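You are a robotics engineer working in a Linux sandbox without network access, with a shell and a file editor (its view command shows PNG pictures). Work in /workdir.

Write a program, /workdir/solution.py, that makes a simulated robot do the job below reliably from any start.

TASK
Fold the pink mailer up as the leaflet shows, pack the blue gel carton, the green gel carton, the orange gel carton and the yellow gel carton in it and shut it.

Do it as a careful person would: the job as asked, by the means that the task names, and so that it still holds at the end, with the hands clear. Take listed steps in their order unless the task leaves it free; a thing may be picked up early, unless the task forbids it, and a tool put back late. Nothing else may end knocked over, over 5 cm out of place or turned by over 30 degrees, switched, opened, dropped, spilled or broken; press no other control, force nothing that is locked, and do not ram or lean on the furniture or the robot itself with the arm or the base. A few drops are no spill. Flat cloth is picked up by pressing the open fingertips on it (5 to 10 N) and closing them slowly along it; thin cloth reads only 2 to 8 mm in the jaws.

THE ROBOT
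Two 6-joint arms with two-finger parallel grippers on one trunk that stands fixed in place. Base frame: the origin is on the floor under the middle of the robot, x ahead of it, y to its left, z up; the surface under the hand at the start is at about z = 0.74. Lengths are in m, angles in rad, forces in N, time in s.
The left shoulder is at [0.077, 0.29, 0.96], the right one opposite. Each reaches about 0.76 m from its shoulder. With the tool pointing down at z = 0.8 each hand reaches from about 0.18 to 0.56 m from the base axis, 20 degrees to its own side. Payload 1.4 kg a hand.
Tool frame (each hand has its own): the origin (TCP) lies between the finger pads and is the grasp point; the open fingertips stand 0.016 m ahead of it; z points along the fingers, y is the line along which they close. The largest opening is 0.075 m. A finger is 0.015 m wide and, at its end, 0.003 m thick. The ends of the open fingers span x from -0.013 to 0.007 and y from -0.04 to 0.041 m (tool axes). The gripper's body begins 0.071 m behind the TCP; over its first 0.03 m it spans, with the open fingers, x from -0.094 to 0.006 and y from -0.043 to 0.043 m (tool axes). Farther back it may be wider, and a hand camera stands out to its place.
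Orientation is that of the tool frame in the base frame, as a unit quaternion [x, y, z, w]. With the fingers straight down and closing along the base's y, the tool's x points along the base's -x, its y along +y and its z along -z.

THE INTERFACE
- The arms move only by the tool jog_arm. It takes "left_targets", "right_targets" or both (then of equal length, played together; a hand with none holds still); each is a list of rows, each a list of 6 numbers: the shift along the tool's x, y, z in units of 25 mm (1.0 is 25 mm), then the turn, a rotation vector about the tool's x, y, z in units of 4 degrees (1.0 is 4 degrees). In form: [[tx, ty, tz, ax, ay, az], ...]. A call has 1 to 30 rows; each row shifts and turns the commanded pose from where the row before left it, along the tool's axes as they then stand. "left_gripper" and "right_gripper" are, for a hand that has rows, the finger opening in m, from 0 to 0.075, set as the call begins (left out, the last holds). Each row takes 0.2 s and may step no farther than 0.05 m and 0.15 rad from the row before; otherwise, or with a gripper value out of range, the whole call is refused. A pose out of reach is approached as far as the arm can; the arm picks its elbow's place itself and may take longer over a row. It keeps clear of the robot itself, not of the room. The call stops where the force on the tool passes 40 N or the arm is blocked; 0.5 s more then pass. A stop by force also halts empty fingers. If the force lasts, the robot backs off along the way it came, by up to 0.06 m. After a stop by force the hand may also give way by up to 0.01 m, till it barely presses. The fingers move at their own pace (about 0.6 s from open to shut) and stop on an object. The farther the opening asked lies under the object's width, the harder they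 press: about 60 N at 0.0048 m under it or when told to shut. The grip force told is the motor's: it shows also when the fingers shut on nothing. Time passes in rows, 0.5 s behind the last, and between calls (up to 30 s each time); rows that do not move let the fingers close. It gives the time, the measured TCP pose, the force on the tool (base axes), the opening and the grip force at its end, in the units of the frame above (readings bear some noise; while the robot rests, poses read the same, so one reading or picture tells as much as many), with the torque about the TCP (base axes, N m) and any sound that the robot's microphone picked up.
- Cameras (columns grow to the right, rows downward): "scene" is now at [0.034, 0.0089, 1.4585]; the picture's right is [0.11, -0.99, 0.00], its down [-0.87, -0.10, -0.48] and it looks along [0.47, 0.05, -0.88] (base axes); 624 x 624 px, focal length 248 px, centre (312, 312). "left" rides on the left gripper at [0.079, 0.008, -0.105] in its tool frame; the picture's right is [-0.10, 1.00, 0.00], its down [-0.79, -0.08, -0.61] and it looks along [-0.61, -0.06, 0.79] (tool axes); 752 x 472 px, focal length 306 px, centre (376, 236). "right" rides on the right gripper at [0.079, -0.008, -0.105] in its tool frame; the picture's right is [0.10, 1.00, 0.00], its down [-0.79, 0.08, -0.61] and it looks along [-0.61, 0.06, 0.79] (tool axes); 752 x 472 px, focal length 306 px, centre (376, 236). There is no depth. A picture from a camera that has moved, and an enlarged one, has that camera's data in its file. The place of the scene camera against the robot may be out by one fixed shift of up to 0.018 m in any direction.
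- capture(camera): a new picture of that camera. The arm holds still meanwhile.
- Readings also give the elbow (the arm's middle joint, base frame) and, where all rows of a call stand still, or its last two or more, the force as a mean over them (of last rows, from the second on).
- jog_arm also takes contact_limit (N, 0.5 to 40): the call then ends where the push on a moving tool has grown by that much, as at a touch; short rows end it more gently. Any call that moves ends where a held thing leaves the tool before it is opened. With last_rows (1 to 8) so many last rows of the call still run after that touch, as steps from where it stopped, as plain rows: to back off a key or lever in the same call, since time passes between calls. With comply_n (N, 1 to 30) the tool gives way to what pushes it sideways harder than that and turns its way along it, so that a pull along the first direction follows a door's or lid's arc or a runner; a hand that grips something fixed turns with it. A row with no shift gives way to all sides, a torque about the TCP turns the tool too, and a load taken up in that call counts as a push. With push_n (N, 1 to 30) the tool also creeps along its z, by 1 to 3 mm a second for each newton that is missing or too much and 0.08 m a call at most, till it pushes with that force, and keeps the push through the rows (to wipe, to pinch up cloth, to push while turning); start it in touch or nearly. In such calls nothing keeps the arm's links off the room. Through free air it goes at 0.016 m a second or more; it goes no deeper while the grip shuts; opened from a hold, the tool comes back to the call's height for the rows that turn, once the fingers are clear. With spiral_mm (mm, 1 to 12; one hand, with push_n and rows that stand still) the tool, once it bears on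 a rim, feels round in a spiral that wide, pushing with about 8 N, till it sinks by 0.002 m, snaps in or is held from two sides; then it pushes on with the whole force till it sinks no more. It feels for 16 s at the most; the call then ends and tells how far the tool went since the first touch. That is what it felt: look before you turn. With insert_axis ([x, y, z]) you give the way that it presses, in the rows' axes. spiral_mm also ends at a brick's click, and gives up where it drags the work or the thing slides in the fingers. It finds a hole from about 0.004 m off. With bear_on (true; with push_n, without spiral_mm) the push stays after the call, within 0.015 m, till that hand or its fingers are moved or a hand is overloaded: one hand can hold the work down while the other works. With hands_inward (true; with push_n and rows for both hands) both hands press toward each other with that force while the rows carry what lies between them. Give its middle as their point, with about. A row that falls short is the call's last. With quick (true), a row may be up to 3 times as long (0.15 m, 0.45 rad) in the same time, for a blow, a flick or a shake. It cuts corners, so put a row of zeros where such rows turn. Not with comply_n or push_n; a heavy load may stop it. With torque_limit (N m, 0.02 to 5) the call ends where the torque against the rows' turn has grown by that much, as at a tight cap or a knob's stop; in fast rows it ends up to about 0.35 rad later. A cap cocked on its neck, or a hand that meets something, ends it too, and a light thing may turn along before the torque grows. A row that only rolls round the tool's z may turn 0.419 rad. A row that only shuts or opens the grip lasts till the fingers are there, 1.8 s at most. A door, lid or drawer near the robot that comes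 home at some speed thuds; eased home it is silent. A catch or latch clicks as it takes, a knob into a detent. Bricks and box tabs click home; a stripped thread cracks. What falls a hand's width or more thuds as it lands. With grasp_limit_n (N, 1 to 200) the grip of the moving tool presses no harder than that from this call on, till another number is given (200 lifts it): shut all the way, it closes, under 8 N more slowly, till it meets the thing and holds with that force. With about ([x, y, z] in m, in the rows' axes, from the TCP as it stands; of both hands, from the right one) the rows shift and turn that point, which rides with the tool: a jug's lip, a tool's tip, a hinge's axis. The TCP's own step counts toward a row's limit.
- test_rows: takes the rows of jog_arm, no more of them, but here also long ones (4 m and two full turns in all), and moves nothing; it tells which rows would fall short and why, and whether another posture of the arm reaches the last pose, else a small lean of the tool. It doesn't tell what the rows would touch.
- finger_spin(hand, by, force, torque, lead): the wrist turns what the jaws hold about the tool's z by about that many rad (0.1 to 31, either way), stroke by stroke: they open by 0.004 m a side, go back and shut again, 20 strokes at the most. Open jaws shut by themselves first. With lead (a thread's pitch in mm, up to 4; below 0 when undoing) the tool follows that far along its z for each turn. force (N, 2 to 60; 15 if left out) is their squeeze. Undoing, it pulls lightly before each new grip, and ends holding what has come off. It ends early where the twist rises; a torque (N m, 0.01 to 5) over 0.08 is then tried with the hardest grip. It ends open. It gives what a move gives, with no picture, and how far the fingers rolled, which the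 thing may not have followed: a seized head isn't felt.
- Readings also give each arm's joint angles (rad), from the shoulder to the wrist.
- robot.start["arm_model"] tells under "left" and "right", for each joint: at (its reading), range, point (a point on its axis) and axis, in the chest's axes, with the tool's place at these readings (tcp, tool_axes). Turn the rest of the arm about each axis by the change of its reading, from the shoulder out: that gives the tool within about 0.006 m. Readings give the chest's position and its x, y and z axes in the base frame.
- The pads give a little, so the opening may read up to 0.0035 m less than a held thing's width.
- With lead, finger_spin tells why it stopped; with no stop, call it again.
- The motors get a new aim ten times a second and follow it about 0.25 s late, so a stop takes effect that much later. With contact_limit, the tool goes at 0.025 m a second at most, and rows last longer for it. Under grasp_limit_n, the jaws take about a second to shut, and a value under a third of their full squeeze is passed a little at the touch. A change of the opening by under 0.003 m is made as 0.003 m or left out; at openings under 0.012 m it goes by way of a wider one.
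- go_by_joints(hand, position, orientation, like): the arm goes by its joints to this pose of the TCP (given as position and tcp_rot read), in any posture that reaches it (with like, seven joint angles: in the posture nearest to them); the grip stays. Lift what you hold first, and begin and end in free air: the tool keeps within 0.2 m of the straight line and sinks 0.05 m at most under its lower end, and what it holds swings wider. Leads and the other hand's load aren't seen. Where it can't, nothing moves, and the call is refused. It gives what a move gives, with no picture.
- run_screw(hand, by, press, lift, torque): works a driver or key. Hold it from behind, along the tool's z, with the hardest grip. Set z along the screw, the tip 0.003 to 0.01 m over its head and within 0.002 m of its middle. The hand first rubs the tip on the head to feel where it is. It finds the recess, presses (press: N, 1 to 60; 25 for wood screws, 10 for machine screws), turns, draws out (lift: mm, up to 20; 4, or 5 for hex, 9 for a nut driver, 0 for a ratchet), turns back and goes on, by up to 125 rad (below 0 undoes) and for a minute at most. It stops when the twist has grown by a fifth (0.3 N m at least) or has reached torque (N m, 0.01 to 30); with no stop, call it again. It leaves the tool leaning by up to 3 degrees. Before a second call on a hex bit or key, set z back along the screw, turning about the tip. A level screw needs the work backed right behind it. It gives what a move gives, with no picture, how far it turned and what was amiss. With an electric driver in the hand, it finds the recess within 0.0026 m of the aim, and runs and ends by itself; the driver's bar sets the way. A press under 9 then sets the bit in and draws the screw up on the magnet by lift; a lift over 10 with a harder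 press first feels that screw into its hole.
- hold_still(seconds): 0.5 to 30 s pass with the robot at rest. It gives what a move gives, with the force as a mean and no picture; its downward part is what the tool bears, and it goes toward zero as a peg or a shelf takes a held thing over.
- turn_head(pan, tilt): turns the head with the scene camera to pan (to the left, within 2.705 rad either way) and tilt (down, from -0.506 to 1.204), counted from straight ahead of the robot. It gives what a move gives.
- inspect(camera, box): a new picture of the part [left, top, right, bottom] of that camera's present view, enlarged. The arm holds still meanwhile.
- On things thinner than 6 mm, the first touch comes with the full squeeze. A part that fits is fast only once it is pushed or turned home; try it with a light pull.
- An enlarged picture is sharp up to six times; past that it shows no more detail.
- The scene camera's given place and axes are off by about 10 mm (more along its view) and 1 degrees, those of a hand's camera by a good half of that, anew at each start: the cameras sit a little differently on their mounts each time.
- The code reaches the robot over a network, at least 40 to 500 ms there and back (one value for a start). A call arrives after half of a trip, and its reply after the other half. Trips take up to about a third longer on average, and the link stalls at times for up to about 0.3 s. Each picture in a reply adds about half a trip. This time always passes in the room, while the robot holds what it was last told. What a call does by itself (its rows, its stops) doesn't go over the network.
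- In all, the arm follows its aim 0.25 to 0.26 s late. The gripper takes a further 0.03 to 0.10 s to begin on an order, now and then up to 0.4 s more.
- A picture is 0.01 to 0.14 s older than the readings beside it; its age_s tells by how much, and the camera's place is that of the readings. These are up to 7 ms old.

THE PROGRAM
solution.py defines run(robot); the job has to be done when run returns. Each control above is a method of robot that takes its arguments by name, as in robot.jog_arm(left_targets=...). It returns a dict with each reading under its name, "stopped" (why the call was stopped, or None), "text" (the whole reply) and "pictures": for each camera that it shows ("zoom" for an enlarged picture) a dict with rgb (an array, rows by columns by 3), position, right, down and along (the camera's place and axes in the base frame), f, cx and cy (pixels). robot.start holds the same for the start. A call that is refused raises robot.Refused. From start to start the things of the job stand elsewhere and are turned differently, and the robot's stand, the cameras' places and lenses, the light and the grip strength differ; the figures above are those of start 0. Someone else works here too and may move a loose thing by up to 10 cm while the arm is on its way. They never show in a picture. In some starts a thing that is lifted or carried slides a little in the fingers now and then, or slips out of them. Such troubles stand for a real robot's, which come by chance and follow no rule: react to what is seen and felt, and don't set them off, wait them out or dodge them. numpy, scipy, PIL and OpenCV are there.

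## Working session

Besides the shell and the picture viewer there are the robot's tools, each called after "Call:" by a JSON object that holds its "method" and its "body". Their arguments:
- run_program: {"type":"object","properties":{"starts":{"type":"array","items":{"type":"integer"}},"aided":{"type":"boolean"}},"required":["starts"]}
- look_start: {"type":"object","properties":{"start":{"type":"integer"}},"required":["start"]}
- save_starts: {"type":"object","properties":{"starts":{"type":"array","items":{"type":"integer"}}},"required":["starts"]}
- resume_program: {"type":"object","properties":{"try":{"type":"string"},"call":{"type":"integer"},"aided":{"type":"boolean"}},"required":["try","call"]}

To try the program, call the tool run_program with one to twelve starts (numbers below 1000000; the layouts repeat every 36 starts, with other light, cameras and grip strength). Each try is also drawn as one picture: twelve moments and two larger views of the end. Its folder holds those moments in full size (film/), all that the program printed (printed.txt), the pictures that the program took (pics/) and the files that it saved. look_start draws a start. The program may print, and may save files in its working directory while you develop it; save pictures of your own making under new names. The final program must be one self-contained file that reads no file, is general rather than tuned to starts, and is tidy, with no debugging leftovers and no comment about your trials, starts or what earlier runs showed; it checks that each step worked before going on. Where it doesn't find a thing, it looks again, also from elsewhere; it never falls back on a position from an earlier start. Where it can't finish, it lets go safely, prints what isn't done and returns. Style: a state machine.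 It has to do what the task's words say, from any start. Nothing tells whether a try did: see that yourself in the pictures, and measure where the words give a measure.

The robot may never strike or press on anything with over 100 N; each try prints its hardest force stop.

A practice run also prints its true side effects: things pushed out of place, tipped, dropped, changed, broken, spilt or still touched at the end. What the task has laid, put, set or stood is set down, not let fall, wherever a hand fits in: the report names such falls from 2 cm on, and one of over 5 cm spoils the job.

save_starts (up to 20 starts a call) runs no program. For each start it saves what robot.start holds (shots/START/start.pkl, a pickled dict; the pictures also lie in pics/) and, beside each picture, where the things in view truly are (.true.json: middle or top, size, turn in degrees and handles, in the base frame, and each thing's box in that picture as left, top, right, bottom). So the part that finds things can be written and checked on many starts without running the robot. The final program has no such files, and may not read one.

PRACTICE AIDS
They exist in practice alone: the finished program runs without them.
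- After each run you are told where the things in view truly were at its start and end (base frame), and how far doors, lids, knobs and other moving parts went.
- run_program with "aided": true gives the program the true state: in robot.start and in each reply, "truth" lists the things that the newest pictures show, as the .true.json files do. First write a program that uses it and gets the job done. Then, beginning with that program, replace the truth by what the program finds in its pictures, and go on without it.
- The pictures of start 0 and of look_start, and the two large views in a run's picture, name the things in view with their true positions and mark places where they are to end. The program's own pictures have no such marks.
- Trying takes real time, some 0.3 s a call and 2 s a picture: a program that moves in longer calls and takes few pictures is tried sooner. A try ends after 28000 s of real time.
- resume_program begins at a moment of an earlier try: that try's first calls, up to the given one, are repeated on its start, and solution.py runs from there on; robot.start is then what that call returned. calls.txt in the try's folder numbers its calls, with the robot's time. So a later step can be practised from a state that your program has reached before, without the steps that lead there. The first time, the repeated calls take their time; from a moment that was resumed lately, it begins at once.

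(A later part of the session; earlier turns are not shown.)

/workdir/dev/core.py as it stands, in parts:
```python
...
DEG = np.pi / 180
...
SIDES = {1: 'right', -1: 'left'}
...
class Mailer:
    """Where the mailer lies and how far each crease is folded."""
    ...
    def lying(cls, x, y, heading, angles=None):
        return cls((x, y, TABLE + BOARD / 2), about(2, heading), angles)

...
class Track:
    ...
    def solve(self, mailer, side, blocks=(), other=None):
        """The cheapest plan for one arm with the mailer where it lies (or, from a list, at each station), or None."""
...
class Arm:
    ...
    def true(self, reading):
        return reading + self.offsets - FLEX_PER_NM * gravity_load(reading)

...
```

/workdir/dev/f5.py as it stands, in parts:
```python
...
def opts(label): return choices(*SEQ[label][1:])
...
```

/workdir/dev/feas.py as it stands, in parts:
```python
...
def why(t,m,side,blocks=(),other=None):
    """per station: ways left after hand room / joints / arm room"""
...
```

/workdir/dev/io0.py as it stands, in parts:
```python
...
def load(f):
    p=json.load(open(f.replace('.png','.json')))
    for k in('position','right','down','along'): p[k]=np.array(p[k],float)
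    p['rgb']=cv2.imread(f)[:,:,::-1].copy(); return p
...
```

```bash
cd /workdir && cat exp/common.py exp/a.py dev/f5.py dev/feas.py dev/mock.py dev/p.sh dev/mont.py build.py
```

```text
import pickle
np.set_printoptions(suppress=True,precision=1,linewidth=200)
CAL7={'left':([0.75,-0.16,0.75,-0.67,-1.69,0.77],[-1.8,8.24,6.56],[0.07,0.05,-0.29]),'right':([0.62,0.39,-1.41,1.72,-2.81,1.28],[0.89,-0.66,3.35],[0.26,0.22,0.41])}
TRUE_NAMES={'front':'front wall','back':'back wall','tuck':'tuck flap'}
def true_name(n):
    n=TRUE_NAMES.get(n,n).replace('outer','outer wall').replace('inner','inner wall').replace(' top',' wall top').replace(' wing',' lid wing')
    return 'pink mailer '+n
KNOWN={}
def true_mailer(truth):
    for t in truth: KNOWN[t['name']]=t
    m=KNOWN['pink mailer']; ang={}
    for n in PANELS:
        t=KNOWN.get(true_name(n))
        if t and 'now' in t: ang[n]=t['now']*DEG
    for w,kids in(('front',['left front ear','right front ear']),('back',['left back ear','right back ear'])):
        v=[np.arcsin(min(1,abs(t['axis'][2]))) if abs(t['axis'][2])<.7 else np.arccos(np.hypot(*t['axis'][:2])) for t in truth if t['name'] in map(true_name,kids) and 'axis' in t]
        if v and true_name(w) not in [t['name'] for t in truth] and ang.get(w,0)<88*DEG: ang[w]=np.mean(v); KNOWN[true_name(w)]={'now':ang[w]/DEG}; truth.append({'name':true_name(w),'now':ang[w]/DEG})
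    yaw=m['yaw']*DEG
    ts=[t for t in truth if 'pivot' in t and t['name'] in map(true_name,('front','back','left outer','right outer'))]
    c=np.array(m['centre'][:2])*1000
    if len(ts)>=3:
        nom={true_name('front'):(0,-66.5),true_name('back'):(0,66.5),true_name('left outer'):(-108.3,0),true_name('right outer'):(108.3,0)}
        A=np.array([nom[t['name']] for t in ts]+[(0,0)]); B=np.array([t['pivot'][:2] for t in ts]+[m['centre'][:2]])*1000
        a,b=A-A.mean(0),B-B.mean(0); y2=np.arctan2((a[:,0]*b[:,1]-a[:,1]*b[:,0]).sum(),(a*b).sum())
        if abs(np.angle(np.exp(1j*(y2-yaw))))<DEG: yaw=y2; c=B.mean(0)-about(2,yaw)[:2,:2]@A.mean(0)
    return Mailer.lying(*c,yaw,ang)
class Lab(Hands):
    def __init__(s,robot,cal=CAL7):
        s.robot=robot; b=Body(robot); Hands.__init__(s,b); s.mock='Mock' in str(robot)
        for arm in b.arms:
            arm.offsets=np.array(cal[arm.name][0])*DEG; arm.aim=arm.q
        truth=robot.capture(camera='scene')['truth']
        s.mailer=true_mailer(robot.start.get('truth',[])+truth)
        s.blocks=[Block(np.array(t['centre'])*1000,(100,60,45),t['yaw']*DEG) for t in truth if 'gel carton' in t['name']]
        for arm in b.arms: b.anchor(arm,arm.reading)
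        take=b.take; keys=set(b.reply)
        def loud(r):
            take(r)
            for l in r['text'].splitlines():
                if any(w in l.lower() for w in('sound','click','heard','thud','micro')): print('   SOUND t%.0f'%r['t'],l[:150])
        b.take=loud
    def angles(s,m,tr=None):
        seen=None if tr is None else {t['name'] for t in tr}; old=getattr(s,'shown',{})
        ks=[k for k,v in m.angles.items() if (abs(v)>1.5*DEG if tr is None else true_name(k) in seen and abs(v-old.get(k,0))>0.6*DEG)]
        s.shown={**old,**{k:m.angles[k] for k in ks}}
        return ' '.join('%s=%.0f'%(k.replace('left ','L').replace('right ','R').replace(' ear','E'),m.angles[k]/DEG) for k in ks)
    quiet=()
    def note(s,tag,arm,pic=False):
        if tag.split()[0] in s.quiet: true_mailer(s.body.reply.get('truth',[])); return
        r=s.body.reply; tr=s.robot.capture(camera='scene' if pic is True else pic)['truth'] if pic else r.get('truth',[]); m=true_mailer(tr)
        t,R=tool_pose(arm.aim,arm.side); A=about(2,s.mailer.heading); c=np.array(KNOWN['pink mailer']['centre'])*1000
        f=lambda v:' '.join('%.0f'%x for x in v@A)
        print(f' {tag:8s}{arm.name[0]} t{r["t"]:.0f} gap {arm.gap:.1f} lag',f(arm.point()-t-R@TIP),'rot',f(turn_vector(arm.pose[1]@R.T)/DEG),'F',f(np.linalg.lstsq(spot_rates(arm.q,arm.side,TIP)/(STICTION*STIFFNESS)[:,None],(arm.command-arm.reading)/STICTION,rcond=None)[0]),'|',s.angles(m,tr),'| moved',f(c-s.mailer.place),'%.0f'%((m.heading-s.mailer.heading)/DEG))
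    def clear(s,expect={}):
        for arm in s.body.arms: s.park(arm)
        tr=s.robot.capture(camera='scene')['truth']; s.mailer=true_mailer(tr); seen={t['name'] for t in tr}
        guess={k:v for k,v in expect.items() if true_name(k) not in seen}
        for k,v in guess.items(): KNOWN[true_name(k)]={'now':v}
        s.mailer=s.mailer.folded({k:v*DEG for k,v in guess.items()}); s.mailer=s.mailer.folded({k:0.0 for k,v in s.mailer.angles.items() if abs(v)<3*DEG})
        if s.mock: s.expect={**getattr(s,'expect',{}),**{k:v*DEG for k,v in expect.items()}}; s.mailer=s.mailer.folded(s.expect)
        print('seen',s.mailer.place[:2],'lid %.1f'%(s.mailer.heading/DEG+90),s.angles(s.mailer),*(['guessed',len(guess)] if guess else []),'t',s.body.reply['t'])
    def drag_to(s,x,y,lid):
        a=np.array([*s.mailer.place[:2],s.mailer.heading]); b=np.array([x,y,(lid-90)*DEG])
        ms=[Mailer.lying(*p,s.mailer.angles) for p in np.linspace(a,b,6)]
        ps=[drag_track(s.mailer.angles,6).solve(ms[:1]*2+ms+ms[-1:]*2,sd,s.blocks) for sd in(1,-1)]
        s.drag(min([p for p in ps if p],key=lambda p:p.cost),ms[-1])
    def pick(s,options):
        out=[]
        for t,h in options:
            for side in(1,-1):
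                p=solve_pair(t,h,s.mailer,side,s.blocks) if h else (t.solve(s.mailer,side,s.blocks),)
                if p and p[0]: out.append(p)
        if not out: raise Trouble('no plan')
        best=min(out,key=lambda p:sum(x.cost for x in p))
        for p in best:
            k=min(2,len(p.q)-2); t,R=tool_pose(p.q[k],p.side); print('plan',SIDES[-p.side],'cost %.2f'%p.cost,'tip',(t+R@TIP-s.mailer.place)@s.mailer.axes,'z',R[:,2]@s.mailer.axes*10,'x',R[:,0]@s.mailer.axes*10,*(['bend',(p.track.facts['bend'][p.ways]/DEG).round().astype(int)] if 'bend' in p.track.facts else []))
        return best
def run(robot):
    lab=Lab(robot)
    try: lab.clear(); steps(lab)
    except Trouble as e: print('TROUBLE',e)
    finally: pickle.dump(lab.body.log,open('log.pkl','wb'))
def shapes_of(t):
    n=len(t.stations); return [t.stations[i].mailer for i in [0,n//3,n//2,n-5,n-1]]
def grid(us,vs): return [(u,v) for u in us for v in vs]
def steps(lab):
    A=lambda:lab.mailer.angles
    lab.clear({'front':88,'back':89,'right outer':90,'right top':80,'right inner':99,'left inner':19,'right front ear':90,'left front ear':75,'right back ear':90,'left back ear':75})
    lab.quiet=('at','touch','hold','pinch','off')
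    for n in ear_names(-1):
        t=ear_track(A(),n,150*DEG)
        lab.stroke(*lab.pick([(t,hold_track(shapes_of(t),grid([-70,-35,0,35,70],[-30,0,30])))])); lab.clear({n:89})
    sd=-1; o,tp,n=flap_names(sd)
    base=grid([-sd*70,-sd*45,-sd*20],[-30,0,30])
    both=lambda ts:lab.pick([(t,hold_track(shapes_of(t),base)) for t in ts])
    lab.stroke(*both([lift_track(A(),sd,e) for e in(1,0.85)])); lab.clear({o:51,tp:0,n:19})
    lab.overfold(*both([curl_track(A(),sd,76*DEG)]),35); lab.clear({o:46,tp:49,n:13})
    lab.quiet=('touch','hold')
    print(lab.roll(*both([roll_track(A(),sd,e) for e in(1,0.85)]))); lab.clear({n:99,tp:80,o:90})
def run(robot):
    lab=Lab(robot)
    for arm in lab.body.arms:
        arm.opening=max(arm.gap,20)
        if not lab.mock: t,R=arm.pose; lab.stay(arm,2,grasp_limit_n=200); lab.slide(arm,[joints_for(t+UP*(75 if arm.side<0 else 50),R,arm.side)])
    try: steps(lab)
    except Trouble as e: print('TROUBLE',e)
from feas import *
def sequence():
    A=dict.fromkeys(PANELS,0.0); out=[]
    def add(label,step,side=0,name=None,**after):
        out.append((label,step,side,name,dict(A))); A.update({k.replace('_',' '):v*DEG for k,v in after.items()})
    add('pryF','pry front',front=24); add('foldF','fold front',front=83)
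    for sd,nm in SIDES.items():
        keep=dict(A); e=nm+'_back_ear'; c=nm[0].upper()
        add('pryE'+c,'pry ear',sd,**{e:26}); add('raise'+c,'raise back',sd,**{e:36,'back':30}); add('foldB'+c,'fold back',sd); A.update(keep)
    A.update(front=81*DEG,back=77*DEG)
    for sd,nm in SIDES.items(): add('pryS'+nm[0].upper(),'pry side',sd,**{nm+'_inner':19})
    for w in('back','front'):
        for sd,nm in SIDES.items(): add('ear'+w[0].upper()+nm[0].upper(),'fold ear',sd,f'{nm} {w} ear',**{f'{nm}_{w}_ear':89})
    A.update(front=78*DEG,back=74*DEG); keep=dict(A)
    for first in(-1,1):
        A.update(keep)
        for sd in(first,-first):
            nm=SIDES[sd]; c=nm[0].upper()+'21'[sd==first]
            add('lift'+c,'lift side',sd,**{nm+'_outer':51}); add('curl'+c,'curl side',sd,**{nm+'_outer':45,nm+'_top':49,nm+'_inner':13})
            add('roll'+c,'roll first' if sd==first else 'roll side',sd,**{nm+'_outer':90,nm+'_top':80,nm+'_inner':100,'front':88,'back':88})
    out.append(('BOX',None,0,None,dict(A)))
    for sd,nm in SIDES.items(): add('wing'+nm[0].upper(),'fold wing',sd,**{nm+'_wing':88})
    add('tuck','fold tuck',tuck=64); add('tuckin','tuck in',lid=72,tuck=99); add('shut','shut')
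    return out
SEQ={s[0]:s for s in sequence()}
def opts(label): return choices(*SEQ[label][1:])
if __name__=='__main__':
    labels=[l for l in SEQ if l!='BOX' and any(l.startswith(p) for p in sys.argv[1].split(','))]
    S={}
    for l in labels: t=time.time(); S[l]=opts(l); print(l,'%.1fs'%(time.time()-t),[int(np.isfinite(t.cost[0]).sum()) for t,h in S[l]],end='; ')
    print(); table(S,eval(sys.argv[2]),eval(sys.argv[3]))
import sys,time,pickle; sys.path.insert(0,'/workdir/dev')
from core import *
np.set_printoptions(suppress=True,precision=1,linewidth=200)
def shapes_of(t,idx=None):
    n=len(t.stations); return [t.stations[i].mailer for i in (idx or [0,n//3,n//2,n-5,n-1])]
def grid(us,vs): return [(u,v) for u in us for v in vs]
def steps():
    S={}; A={}
    S['pry back']=[(pry_track({},'back',60.6,[-117.,117],50*DEG),None)]
    S['pry back60']=[(pry_track({},'back',60.6,[-117.,117],62*DEG),None)]
    for rest,first in((20,40),(30,50),(36,56)):
        S[f'back{rest}']=[(wall_track({'back':rest*DEG},'back',nm+' back ear',[(sd*u,v) for u in(112,124) for v in(100,)],-sd*np.arange(-80,81,10)*DEG,first*DEG),None) for sd,nm in SIDES.items()]
    S['pry front']=[(pry_track(A,'front',63,[-90.,-60,-30,0,30,60,90],50*DEG),None)]
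    for rest,first in((20,40),(30,50)):
        S[f'front{rest}']=[(wall_track({'front':rest*DEG},'front','front',[(u,-100) for u in(-80,-40,0,40,80)],np.arange(-60,61,15)*DEG,first*DEG),None)]
    A['back']=83*DEG
    S['pry frontB']=[(pry_track(A,'front',63,[-90.,-60,-30,0,30,60,90],50*DEG),None)]
    S[f'front30B']=[(wall_track({**A,'front':30*DEG},'front','front',[(u,-100) for u in(-80,-40,0,40,80)],np.arange(-60,61,15)*DEG,50*DEG),None)]
    return S
def best(opts,m,blocks=()):
    out=[]
    for t,h in opts:
        for side in(1,-1):
            if h is None:
                p=t.solve(m,side,blocks)
                if p: out.append((p.cost,side))
            else:
                p=solve_pair(t,h,m,side,blocks)
                if p: out.append((p[0].cost+p[1].cost,side))
    return min(out) if out else None
def table(S,places,lids):
    names=list(S)
    print(' '*18,' '.join(f'{n.replace("left","L").replace("right","R").replace("front","F").replace("back","B").replace(" ","")[:7]:>7s}' for n in names))
    for x,y in places:
      for lid in lids:
        m=Mailer.lying(x,y,(lid-90)*DEG); t0=time.time(); row=[]
        for n in names:
            b=best(S[n],m); row.append('   -   ' if b is None else f'{b[0]:6.2f}{"LR"[b[1]<0]}')
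        print(f'{x:4d}{y:5d} lid{lid:4d} ',' '.join(row),f'{time.time()-t0:.1f}s',flush=True)
def counts(S):
    for k,o in S.items():
        print(k,[[int(np.isfinite(s.cost).sum()) for s in t.stations]+[int(np.isfinite(t.cost[0]).sum())] for t,h in o],[np.isfinite(h.cost).sum(1)[0] for t,h in o if h])
if __name__=='__main__':
    S=steps(); counts(S); table(S,[(400,-70),(350,0),(380,80),(340,150),(300,200)],[0,30,60,90])
def why(t,m,side,blocks=(),other=None):
    """per station: ways left after hand room / joints / arm room"""
    out=[]; shift=m.place*(1,1,0); sc=Scene(m,blocks,other)
    for k,s in enumerate(t.stations):
        w=np.flatnonzero(np.isfinite(t.cost[k])); q=joints_for(s.tcp[w]@m.axes.T+shift,m.axes@s.axes[w],side)
        ok=joint_room(q)>LEAST_JOINT_ROOM
        if not ok.any():
            r=np.nan_to_num(np.minimum(q-JOINT_LOW,JOINT_HIGH-q),nan=-9); i=r.min(1).argmax() if len(r) else None
            out.append('none' if i is None else 'far' if r[i].min()==-9 else f'j{r[i].argmin()}'); continue
        c=Track.arm_cost(s,w[ok],sc,side,q[ok]); out.append(f'{ok.sum()}/{np.isfinite(c).sum()}')
    return ' '.join(out)
"""dry run of solution.py against an ideal arm with no physics"""
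import sys,pickle,runpy,copy,time,os; sys.path.insert(0,'/workdir/dev')
import json
from core import *
class Refused(Exception): pass
class Mock:
    Refused=Refused
    def __init__(s,n):
        s.start=pickle.load(open(f'/workdir/shots/{n}/start.pkl','rb'))
        s.start['truth']=json.load(open(f'/workdir/shots/{n}/pics/000_scene.true.json'))['things']
        s.pose={h:[np.array(s.start[h+'_position'])*1000,Rotation.from_quat(s.start[h+'_tcp_rot']).as_matrix()] for h in('left','right')}
        s.q={h:joints_for(*s.pose[h],sd) for h,sd in(('left',1),('right',-1))}; s.gap={'left':.075,'right':.075}; s.t=0; s.calls=0
    def reply(s):
        r=dict(s.start); r.update(t=s.t,stopped=None,text=''); s.calls+=1
        for h,sd in(('left',1),('right',-1)):
            q=joints_for(*s.pose[h],sd); q=s.q[h]=np.clip(s.q[h],q-STICTION,q+STICTION); r[h+'_joint angles']=[-sd*q[0],q[1],0,q[2],q[3],np.pi/2+sd*q[4],-sd*q[5]]; r[h+'_finger_gap']=s.gap[h]
        return r
    def jog_arm(s,**k):
        for h,sd in(('left',1),('right',-1)):
            rows=k.get(h+'_targets') or []
            assert len(rows)<=30
            for r in np.array(rows):
                assert np.linalg.norm(r[:3])*25<=50 and np.linalg.norm(r[3:])*4*DEG<=0.15,r
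                p,R=s.pose[h]; s.pose[h]=[p+R@r[:3]*25,R@turn(r[3:]*4*DEG)]
                q=joints_for(*s.pose[h],sd); s.q[h]=np.clip(s.q[h],q-STICTION,q+STICTION); assert joint_room(q)>-0.002 or (q[2]>0.26 and joint_room(np.r_[q[:2],1,q[3:]])>-0.002),(h,q)
            if h+'_gripper' in k: s.gap[h]=k[h+'_gripper'] or 0.0027; assert 0<=s.gap[h]<=0.075
        s.t+=0.7+0.2*max(len(k.get(h+'_targets') or []) for h in s.gap); return s.reply()
    def go_by_joints(s,hand,position,orientation,like=None):
        s.pose[hand]=[np.array(position)*1000,Rotation.from_quat(orientation).as_matrix()]; return s.reply()
    def hold_still(s,seconds): s.t+=seconds; return s.reply()
    def turn_head(s,**k): return s.reply()
    def capture(s,camera): return dict(pictures={camera:s.start['pictures'][camera]},truth=s.start['truth'])
    def inspect(s,camera,box): return dict(pictures={'zoom':s.start['pictures'][camera]},truth=s.start['truth'])
if len(sys.argv)>2 and sys.argv[-1][0]=="@":
    POSE=[float(x) for x in sys.argv.pop()[1:].split(",")]; _i=Mock.__init__
    def _init(s,n):
        _i(s,n); s.start["truth"]=[t for t in s.start["truth"] if "pivot" not in t]
        for t in s.start["truth"]:
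            if t["name"]=="pink mailer": t["centre"]=[POSE[0]/1000,POSE[1]/1000,.741]; t["yaw"]=POSE[2]-90
    Mock.__init__=_init
if __name__=='__main__':
    os.makedirs('/tmp/mock',exist_ok=True); os.chdir('/tmp/mock')
    for n in sys.argv[1:]:
        t=time.time(); r=Mock(int(n)); runpy.run_path('/workdir/solution.py')['run'](r); print('start',n,'sim',round(r.t),'calls',r.calls,'cpu',round(time.time()-t,1))
#!/bin/bash
# print the newest run's output compactly
r=$(ls -d /workdir/runs/${1:-}* | tail -1); echo $r; sed -e 's/ guessed \[.*\]//' $r/printed.txt | cut -c1-${2:-190}; tail -1 $r/calls.txt
import sys,glob
from PIL import Image,ImageDraw
run=sorted(glob.glob(f'/workdir/runs/{sys.argv[1]}*'))[-1]
pat=sys.argv[2] if len(sys.argv)>2 else 'zoom'
w=int(sys.argv[3]) if len(sys.argv)>3 else 500
fs=[f for f in sorted(glob.glob(run+'/pics/*.png')) if any(p in f.split('/')[-1] for p in pat.split(',')) and '000_' not in f]
if len(sys.argv)>4: fs=eval('fs['+sys.argv[4]+']')
n=max(1,min(len(fs),1600//w)); ims=[Image.open(f) for f in fs]
h=max(int(i.height*w/i.width) for i in ims)
W=Image.new('RGB',(w*n,h*((len(fs)+n-1)//n)))
for i,(f,im) in enumerate(zip(fs,ims)):
    im=im.resize((w,int(im.height*w/im.width)),Image.LANCZOS); ImageDraw.Draw(im).text((3,3),f.split('/')[-1][:-4],fill=(0,0,255)); W.paste(im,(w*(i%n),h*(i//n)))
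W.save('/workdir/pics/a.png')
import sys,glob
read=lambda ps,keep: '\n\n'.join(''.join(l for l in open(p) if keep or not l.rstrip().endswith('#DBG')).rstrip()+'\n' for p in ps)
core=sorted(glob.glob('/workdir/src/[0-9]*.py')); final=sys.argv[1:]==['final']
parts=core if final else core+sys.argv[1:]
open('/workdir/solution.py','w').write(read(parts,not final))
open('/workdir/dev/core.py','w').write(read(core,True))
compile(open('/workdir/solution.py').read(),'solution.py','exec')
```

```bash
cd /workdir && python3 build.py >/dev/null; cd dev && cat > f6.py <<'EOF'
from f5 import *
label=sys.argv[1]; x,y,lid=eval(sys.argv[2]); m=Mailer.lying(x,y,(lid-90)*DEG)
for t,h in opts(label):
    print('work',[int(np.isfinite(s.cost).sum()) for s in t.stations],int(np.isfinite(t.cost[0]).sum()))
    if h: print('hold',[int(np.isfinite(s.cost).sum()) for s in h.stations],int(np.isfinite(h.cost[0]).sum()))
    for side in(1,-1):
        p=t.solve(m,side); print(' ',SIDES[-side],'work',p and round(p.cost,2),why(t,m,side))
        if h: p=h.solve(m,-side); print('      holder',p and round(p.cost,2),why(h,m,-side))
EOF
for l in curlL1 curlR1 curlL2 wingR tuckin; do echo == $l; python3 f6.py $l "(400,80,0)"; done
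```

```text
== curlL1
work [87, 59, 59, 42, 39, 37, 34, 31, 34, 36, 38, 38, 70] 31
hold [1430, 739, 667, 1402] 664
  left work 0.01 21/21 21/21 21/21 21/21 21/19 21/18 21/17 21/17 21/17 21/18 21/18 21/18 21/21
      holder 0.02 444/415 453/406 453/305 444/415
  right work None far far far far j2 7/7 18/18 24/24 20/20 9/9 2/2 2/2 2/2
      holder 0.01 449/395 451/374 451/253 449/395
== curlR1
work [87, 59, 59, 42, 39, 37, 34, 31, 34, 36, 38, 38, 70] 31
hold [1430, 739, 667, 1402] 664
  left work None 2/2 6/6 6/6 15/15 20/20 21/21 21/20 22/20 21/20 21/21 21/21 21/21 20/20
      holder 0.05 313/304 318/305 318/185 313/304
  right work 0.02 21/21 21/21 21/21 21/21 21/19 21/19 19/18 15/15 19/18 21/19 21/19 21/19 19/19
      holder 0.0 592/482 593/450 593/310 592/472
== curlL2
work [89, 45, 46, 33, 24, 20, 20, 19, 20, 20, 22, 22, 54] 19
hold [714, 327, 274, 701] 271
  left work 0.02 13/13 13/13 13/13 13/13 13/10 13/8 13/8 13/8 13/8 13/8 13/8 13/8 13/13
      holder 0.02 207/158 209/159 209/112 207/158
  right work None far far far far j2 8/8 16/16 19/17 18/18 10/10 2/2 2/2 3/3
      holder 0.01 180/128 181/121 181/63 180/128
== wingR
work [78, 90, 87, 86, 86, 87, 86, 84, 83, 81, 78, 75, 69, 60, 72, 78, 82, 82, 96] 47
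hold [639, 625, 621, 639] 621
  left work None far far far far far far 16/16 44/44 15/15 15/15 15/15 15/15 15/15 15/15 15/15 15/15 15/15 15/15 15/15
      holder 0.09 77/76 87/83 87/45 77/76
  right work None 46/46 39/39 39/39 15/15 15/15 15/15 15/15 15/15 15/15 15/15 35/35 47/47 2/2 far 34/34 35/35 15/15 15/15 15/15
      holder 0.0 494/395 497/370 497/175 494/394
== tuckin
work [1811, 1781, 1477, 1611, 1606, 1446, 1315, 1178, 1030, 879, 719, 500, 566, 613, 673, 1003] 1811
hold [472, 431, 93, 0] 0
  left work 0.0 435/435 458/458 344/344 464/464 500/500 513/502 534/523 533/530 497/481 438/394 348/247 238/135 274/150 298/161 324/178 442/230
      holder None none none none none
  right work 0.0 385/385 420/420 313/313 424/424 447/447 461/449 487/473 469/466 451/430 411/366 346/237 259/143 292/155 314/166 335/180 422/213
      holder None none none none none
work [1805, 1791, 1488, 1623, 1615, 1452, 1313, 1190, 1040, 883, 731, 510, 579, 621, 680, 1005] 1805
hold [472, 431, 93, 0] 0
  left work 0.0 452/452 499/499 370/370 510/510 542/542 560/550 576/566 580/577 534/517 457/417 357/262 239/144 278/163 304/174 331/192 439/234
      holder None none none none none
  right work 0.0 359/359 374/374 264/264 384/384 410/410 416/404 425/412 426/423 416/398 379/336 322/219 245/131 274/143 294/152 315/167 402/203
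      holder None none none none none
work [1811, 1781, 1477, 1611, 1606, 1446, 1315, 1178, 1030, 879, 719, 500, 566, 613, 673, 1003] 1811
hold [472, 431, 93, 0] 0
  left work 0.0 473/473 516/516 390/390 526/526 567/567 590/584 605/596 599/596 534/522 460/423 349/261 231/144 267/162 292/174 319/191 434/241
      holder None none none none none
  right work 0.0 337/337 317/317 213/213 311/311 342/342 359/346 376/362 380/377 367/350 337/298 289/192 220/111 242/118 261/127 283/143 382/184
      holder None none none none none
work [1805, 1791, 1488, 1623, 1615, 1452, 1313, 1190, 1040, 883, 731, 510, 579, 621, 680, 1005] 1805
hold [472, 431, 93, 0] 0
  left work 0.0 452/452 499/499 370/370 510/510 542/542 560/550 576/566 580/577 534/517 457/417 357/262 239/144 278/163 304/174 331/192 439/234
      holder None none none none none
  right work 0.0 359/359 374/374 264/264 384/384 410/410 416/404 425/412 426/423 416/398 379/336 322/219 245/131 274/143 294/152 315/167 402/203
      holder None none none none none
```

```bash
cd /workdir && python3 - <<'EOF'
import json
d=json.load(open('shots/7/pics/000_scene.true.json'))
for t in d['things']:
    print({k:v for k,v in t.items() if k not in('box',)})
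print([k for k in d if k!='things'])
EOF
ls runs | tail -5; ls runs/047_start7; tail -5 runs/047_start7/calls.txt
```

```text
{'name': 'pink mailer', 'centre': [0.402, -0.069, 0.741], 'size': [0.216, 0.133, 0.003], 'yaw': -71.0, 'tilt': 0, 'foot_top_z': [0.74, 0.743]}
{'name': 'blue gel carton', 'centre': [0.419, -0.454, 0.766], 'size': [0.085, 0.036, 0.036], 'yaw': -90.0, 'tilt': 0, 'foot_top_z': [0.748, 0.784]}
{'name': 'pink mailer inside', 'top': [0.406, -0.068, 0.743], 'size': [0.172, 0.106], 'yaw': -71.0}
{'name': 'green gel carton', 'centre': [0.489, -0.457, 0.766], 'size': [0.085, 0.036, 0.036], 'yaw': -95.0, 'tilt': 0, 'foot_top_z': [0.748, 0.784]}
{'name': 'orange gel carton', 'centre': [0.559, -0.461, 0.766], 'size': [0.085, 0.036, 0.036], 'yaw': -92.0, 'tilt': 0, 'foot_top_z': [0.748, 0.784]}
{'name': 'yellow gel carton', 'centre': [0.629, -0.465, 0.766], 'size': [0.085, 0.036, 0.036], 'yaw': -96.0, 'tilt': 0, 'foot_top_z': [0.748, 0.784]}
{'name': 'pink mailer front wall', 'centre': [0.309, -0.1, 0.741], 'moves': 'turns', 'axis': [-0.32, 0.95, 0.0], 'pivot': [0.339, -0.09, 0.741], 'now': 0.0, 'shut_open': [90.0, 0.0]}
{'name': 'pink mailer left front ear', 'centre': [0.267, 0.028, 0.741], 'handles': [[0.263, 0.053, 0.741]], 'moves': 'turns', 'axis': [0.95, 0.32, 0.0], 'pivot': [0.275, -0.001, 0.741], 'now': -0.0, 'shut_open': [90.0, 0.0]}
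{'name': 'pink mailer left outer wall', 'centre': [0.357, 0.064, 0.741], 'moves': 'turns', 'axis': [0.95, 0.32, 0.0], 'pivot': [0.367, 0.034, 0.741], 'now': 0.0, 'shut_open': [90.0, 0.0]}
{'name': 'pink mailer left wall top', 'centre': [0.346, 0.097, 0.741], 'moves': 'turns', 'axis': [0.95, 0.32, 0.0], 'pivot': [0.347, 0.094, 0.741], 'now': 0.0, 'shut_open': [90.0, 0.0]}
{'name': 'pink mailer left inner wall', 'centre': [0.335, 0.129, 0.741], 'handles': [[0.328, 0.151, 0.741]], 'moves': 'turns', 'axis': [0.95, 0.32, 0.0], 'pivot': [0.345, 0.1, 0.741], 'now': 0.0, 'shut_open': [90.0, 0.0]}
{'name': 'pink mailer right front ear', 'centre': [0.353, -0.227, 0.741], 'handles': [[0.365, -0.249, 0.741]], 'moves': 'turns', 'axis': [-0.95, -0.32, 0.0], 'pivot': [0.342, -0.2, 0.741], 'now': -0.0, 'shut_open': [90.0, 0.0]}
{'name': 'pink mailer back wall', 'centre': [0.495, -0.038, 0.741], 'moves': 'turns', 'axis': [0.32, -0.95, 0.0], 'pivot': [0.465, -0.048, 0.741], 'now': -0.0, 'shut_open': [90.0, 0.0]}
{'name': 'pink mailer left back ear', 'centre': [0.451, 0.09, 0.741], 'handles': [[0.439, 0.112, 0.741]], 'moves': 'turns', 'axis': [0.95, 0.32, 0.0], 'pivot': [0.462, 0.062, 0.741], 'now': 0.0, 'shut_open': [90.0, 0.0]}
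{'name': 'pink mailer right outer wall', 'centre': [0.446, -0.202, 0.741], 'moves': 'turns', 'axis': [-0.95, -0.32, 0.0], 'pivot': [0.436, -0.172, 0.741], 'now': 0.0, 'shut_open': [90.0, 0.0]}
{'name': 'pink mailer right wall top', 'centre': [0.458, -0.235, 0.741], 'moves': 'turns', 'axis': [-0.95, -0.32, 0.0], 'pivot': [0.456, -0.231, 0.741], 'now': 0.0, 'shut_open': [90.0, 0.0]}
['time_s']
043_start7
044_start7
045_start7
046_start7
047_start7
calls.txt
film
film.png
pics
printed.txt
solution.py
492 1098.1 s capture
493 1099.7 s jog_arm
494 1101.3 s jog_arm
495 1101.7 s capture
496 1103.2 s jog_arm
```

```bash
cd /workdir && tail -12 runs/047_start7/calls.txt; cat runs/047_start7/printed.txt | cut -c1-170 | tail -14; ls pics; grep -h -o '"name": "pink mailer \(lid\|tuck\)[^}]*' -r shots/*/pics/*.true.json | head -3
```

```text
485 1088.3 s jog_arm
486 1090.5 s jog_arm
487 1091.0 s capture
488 1092.6 s jog_arm
489 1094.7 s jog_arm
490 1095.3 s capture
491 1097.5 s jog_arm
492 1098.1 s capture
493 1099.7 s jog_arm
494 1101.3 s jog_arm
495 1101.7 s capture
496 1103.2 s jog_arm
left_elbow: [0.226, 0.251, 1.1751]
right_position: [0.3408, -0.1029, 0.7598]
right_tcp_rot: [-0.01, 0.982, 0.018, 0.189]
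right_wrist_force: [2.4, 1.4, 15.9]
right_ft_torque: [-0.12, -0.09, -0.02]
right_finger_gap: 0.0091
right_finger_force: 13.8
right_joint angles: [0.634, 0.468, 0.0, 2.229, 0.113, 1.759, 0.581]
right_elbow: [0.172, -0.2182, 1.196]
right hand out of reach, approached as far as the arm can: row 1 (row 1: the arm would meet the robot's body; short by 0.017 m and 0.052 rad)
right joints allow a turn about the tool's z of: [1.396, -2.793]
chest position: [-0.0001, 0.0002, 0.9601]
chest axes: [[1.0, 0.0, 0.0002], [0.0, 1.0, -0.0001], [-0.0002, 0.0001, 1.0]]
head pan, tilt: [-0.4, 1.002]
a.png
m_scene0.png
m_scene1.png
top0.png
top1.png
"name": "pink mailer lid", "centre": [0.391, 0.328, 0.741], "moves": "turns", "axis": [0.97, -0.22, 0.0], "pivot": [0.376, 0.265, 0.741], "now": 0.0, "shut_open": [90.0, 0.0], "box": [452, 49, 633, 225]
"name": "pink mailer lid", "centre": [0.391, 0.328, 0.741], "moves": "turns", "axis": [0.97, -0.22, 0.0], "pivot": [0.376, 0.265, 0.741], "now": 0.0, "shut_open": [90.0, 0.0], "box": [697, 198, 752, 262]
"name": "pink mailer lid", "centre": [0.391, 0.328, 0.741], "moves": "turns", "axis": [0.97, -0.22, 0.0], "pivot": [0.376, 0.265, 0.741], "now": 0.0, "shut_open": [90.0, 0.0], "box": [191, 277, 256, 338]
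```

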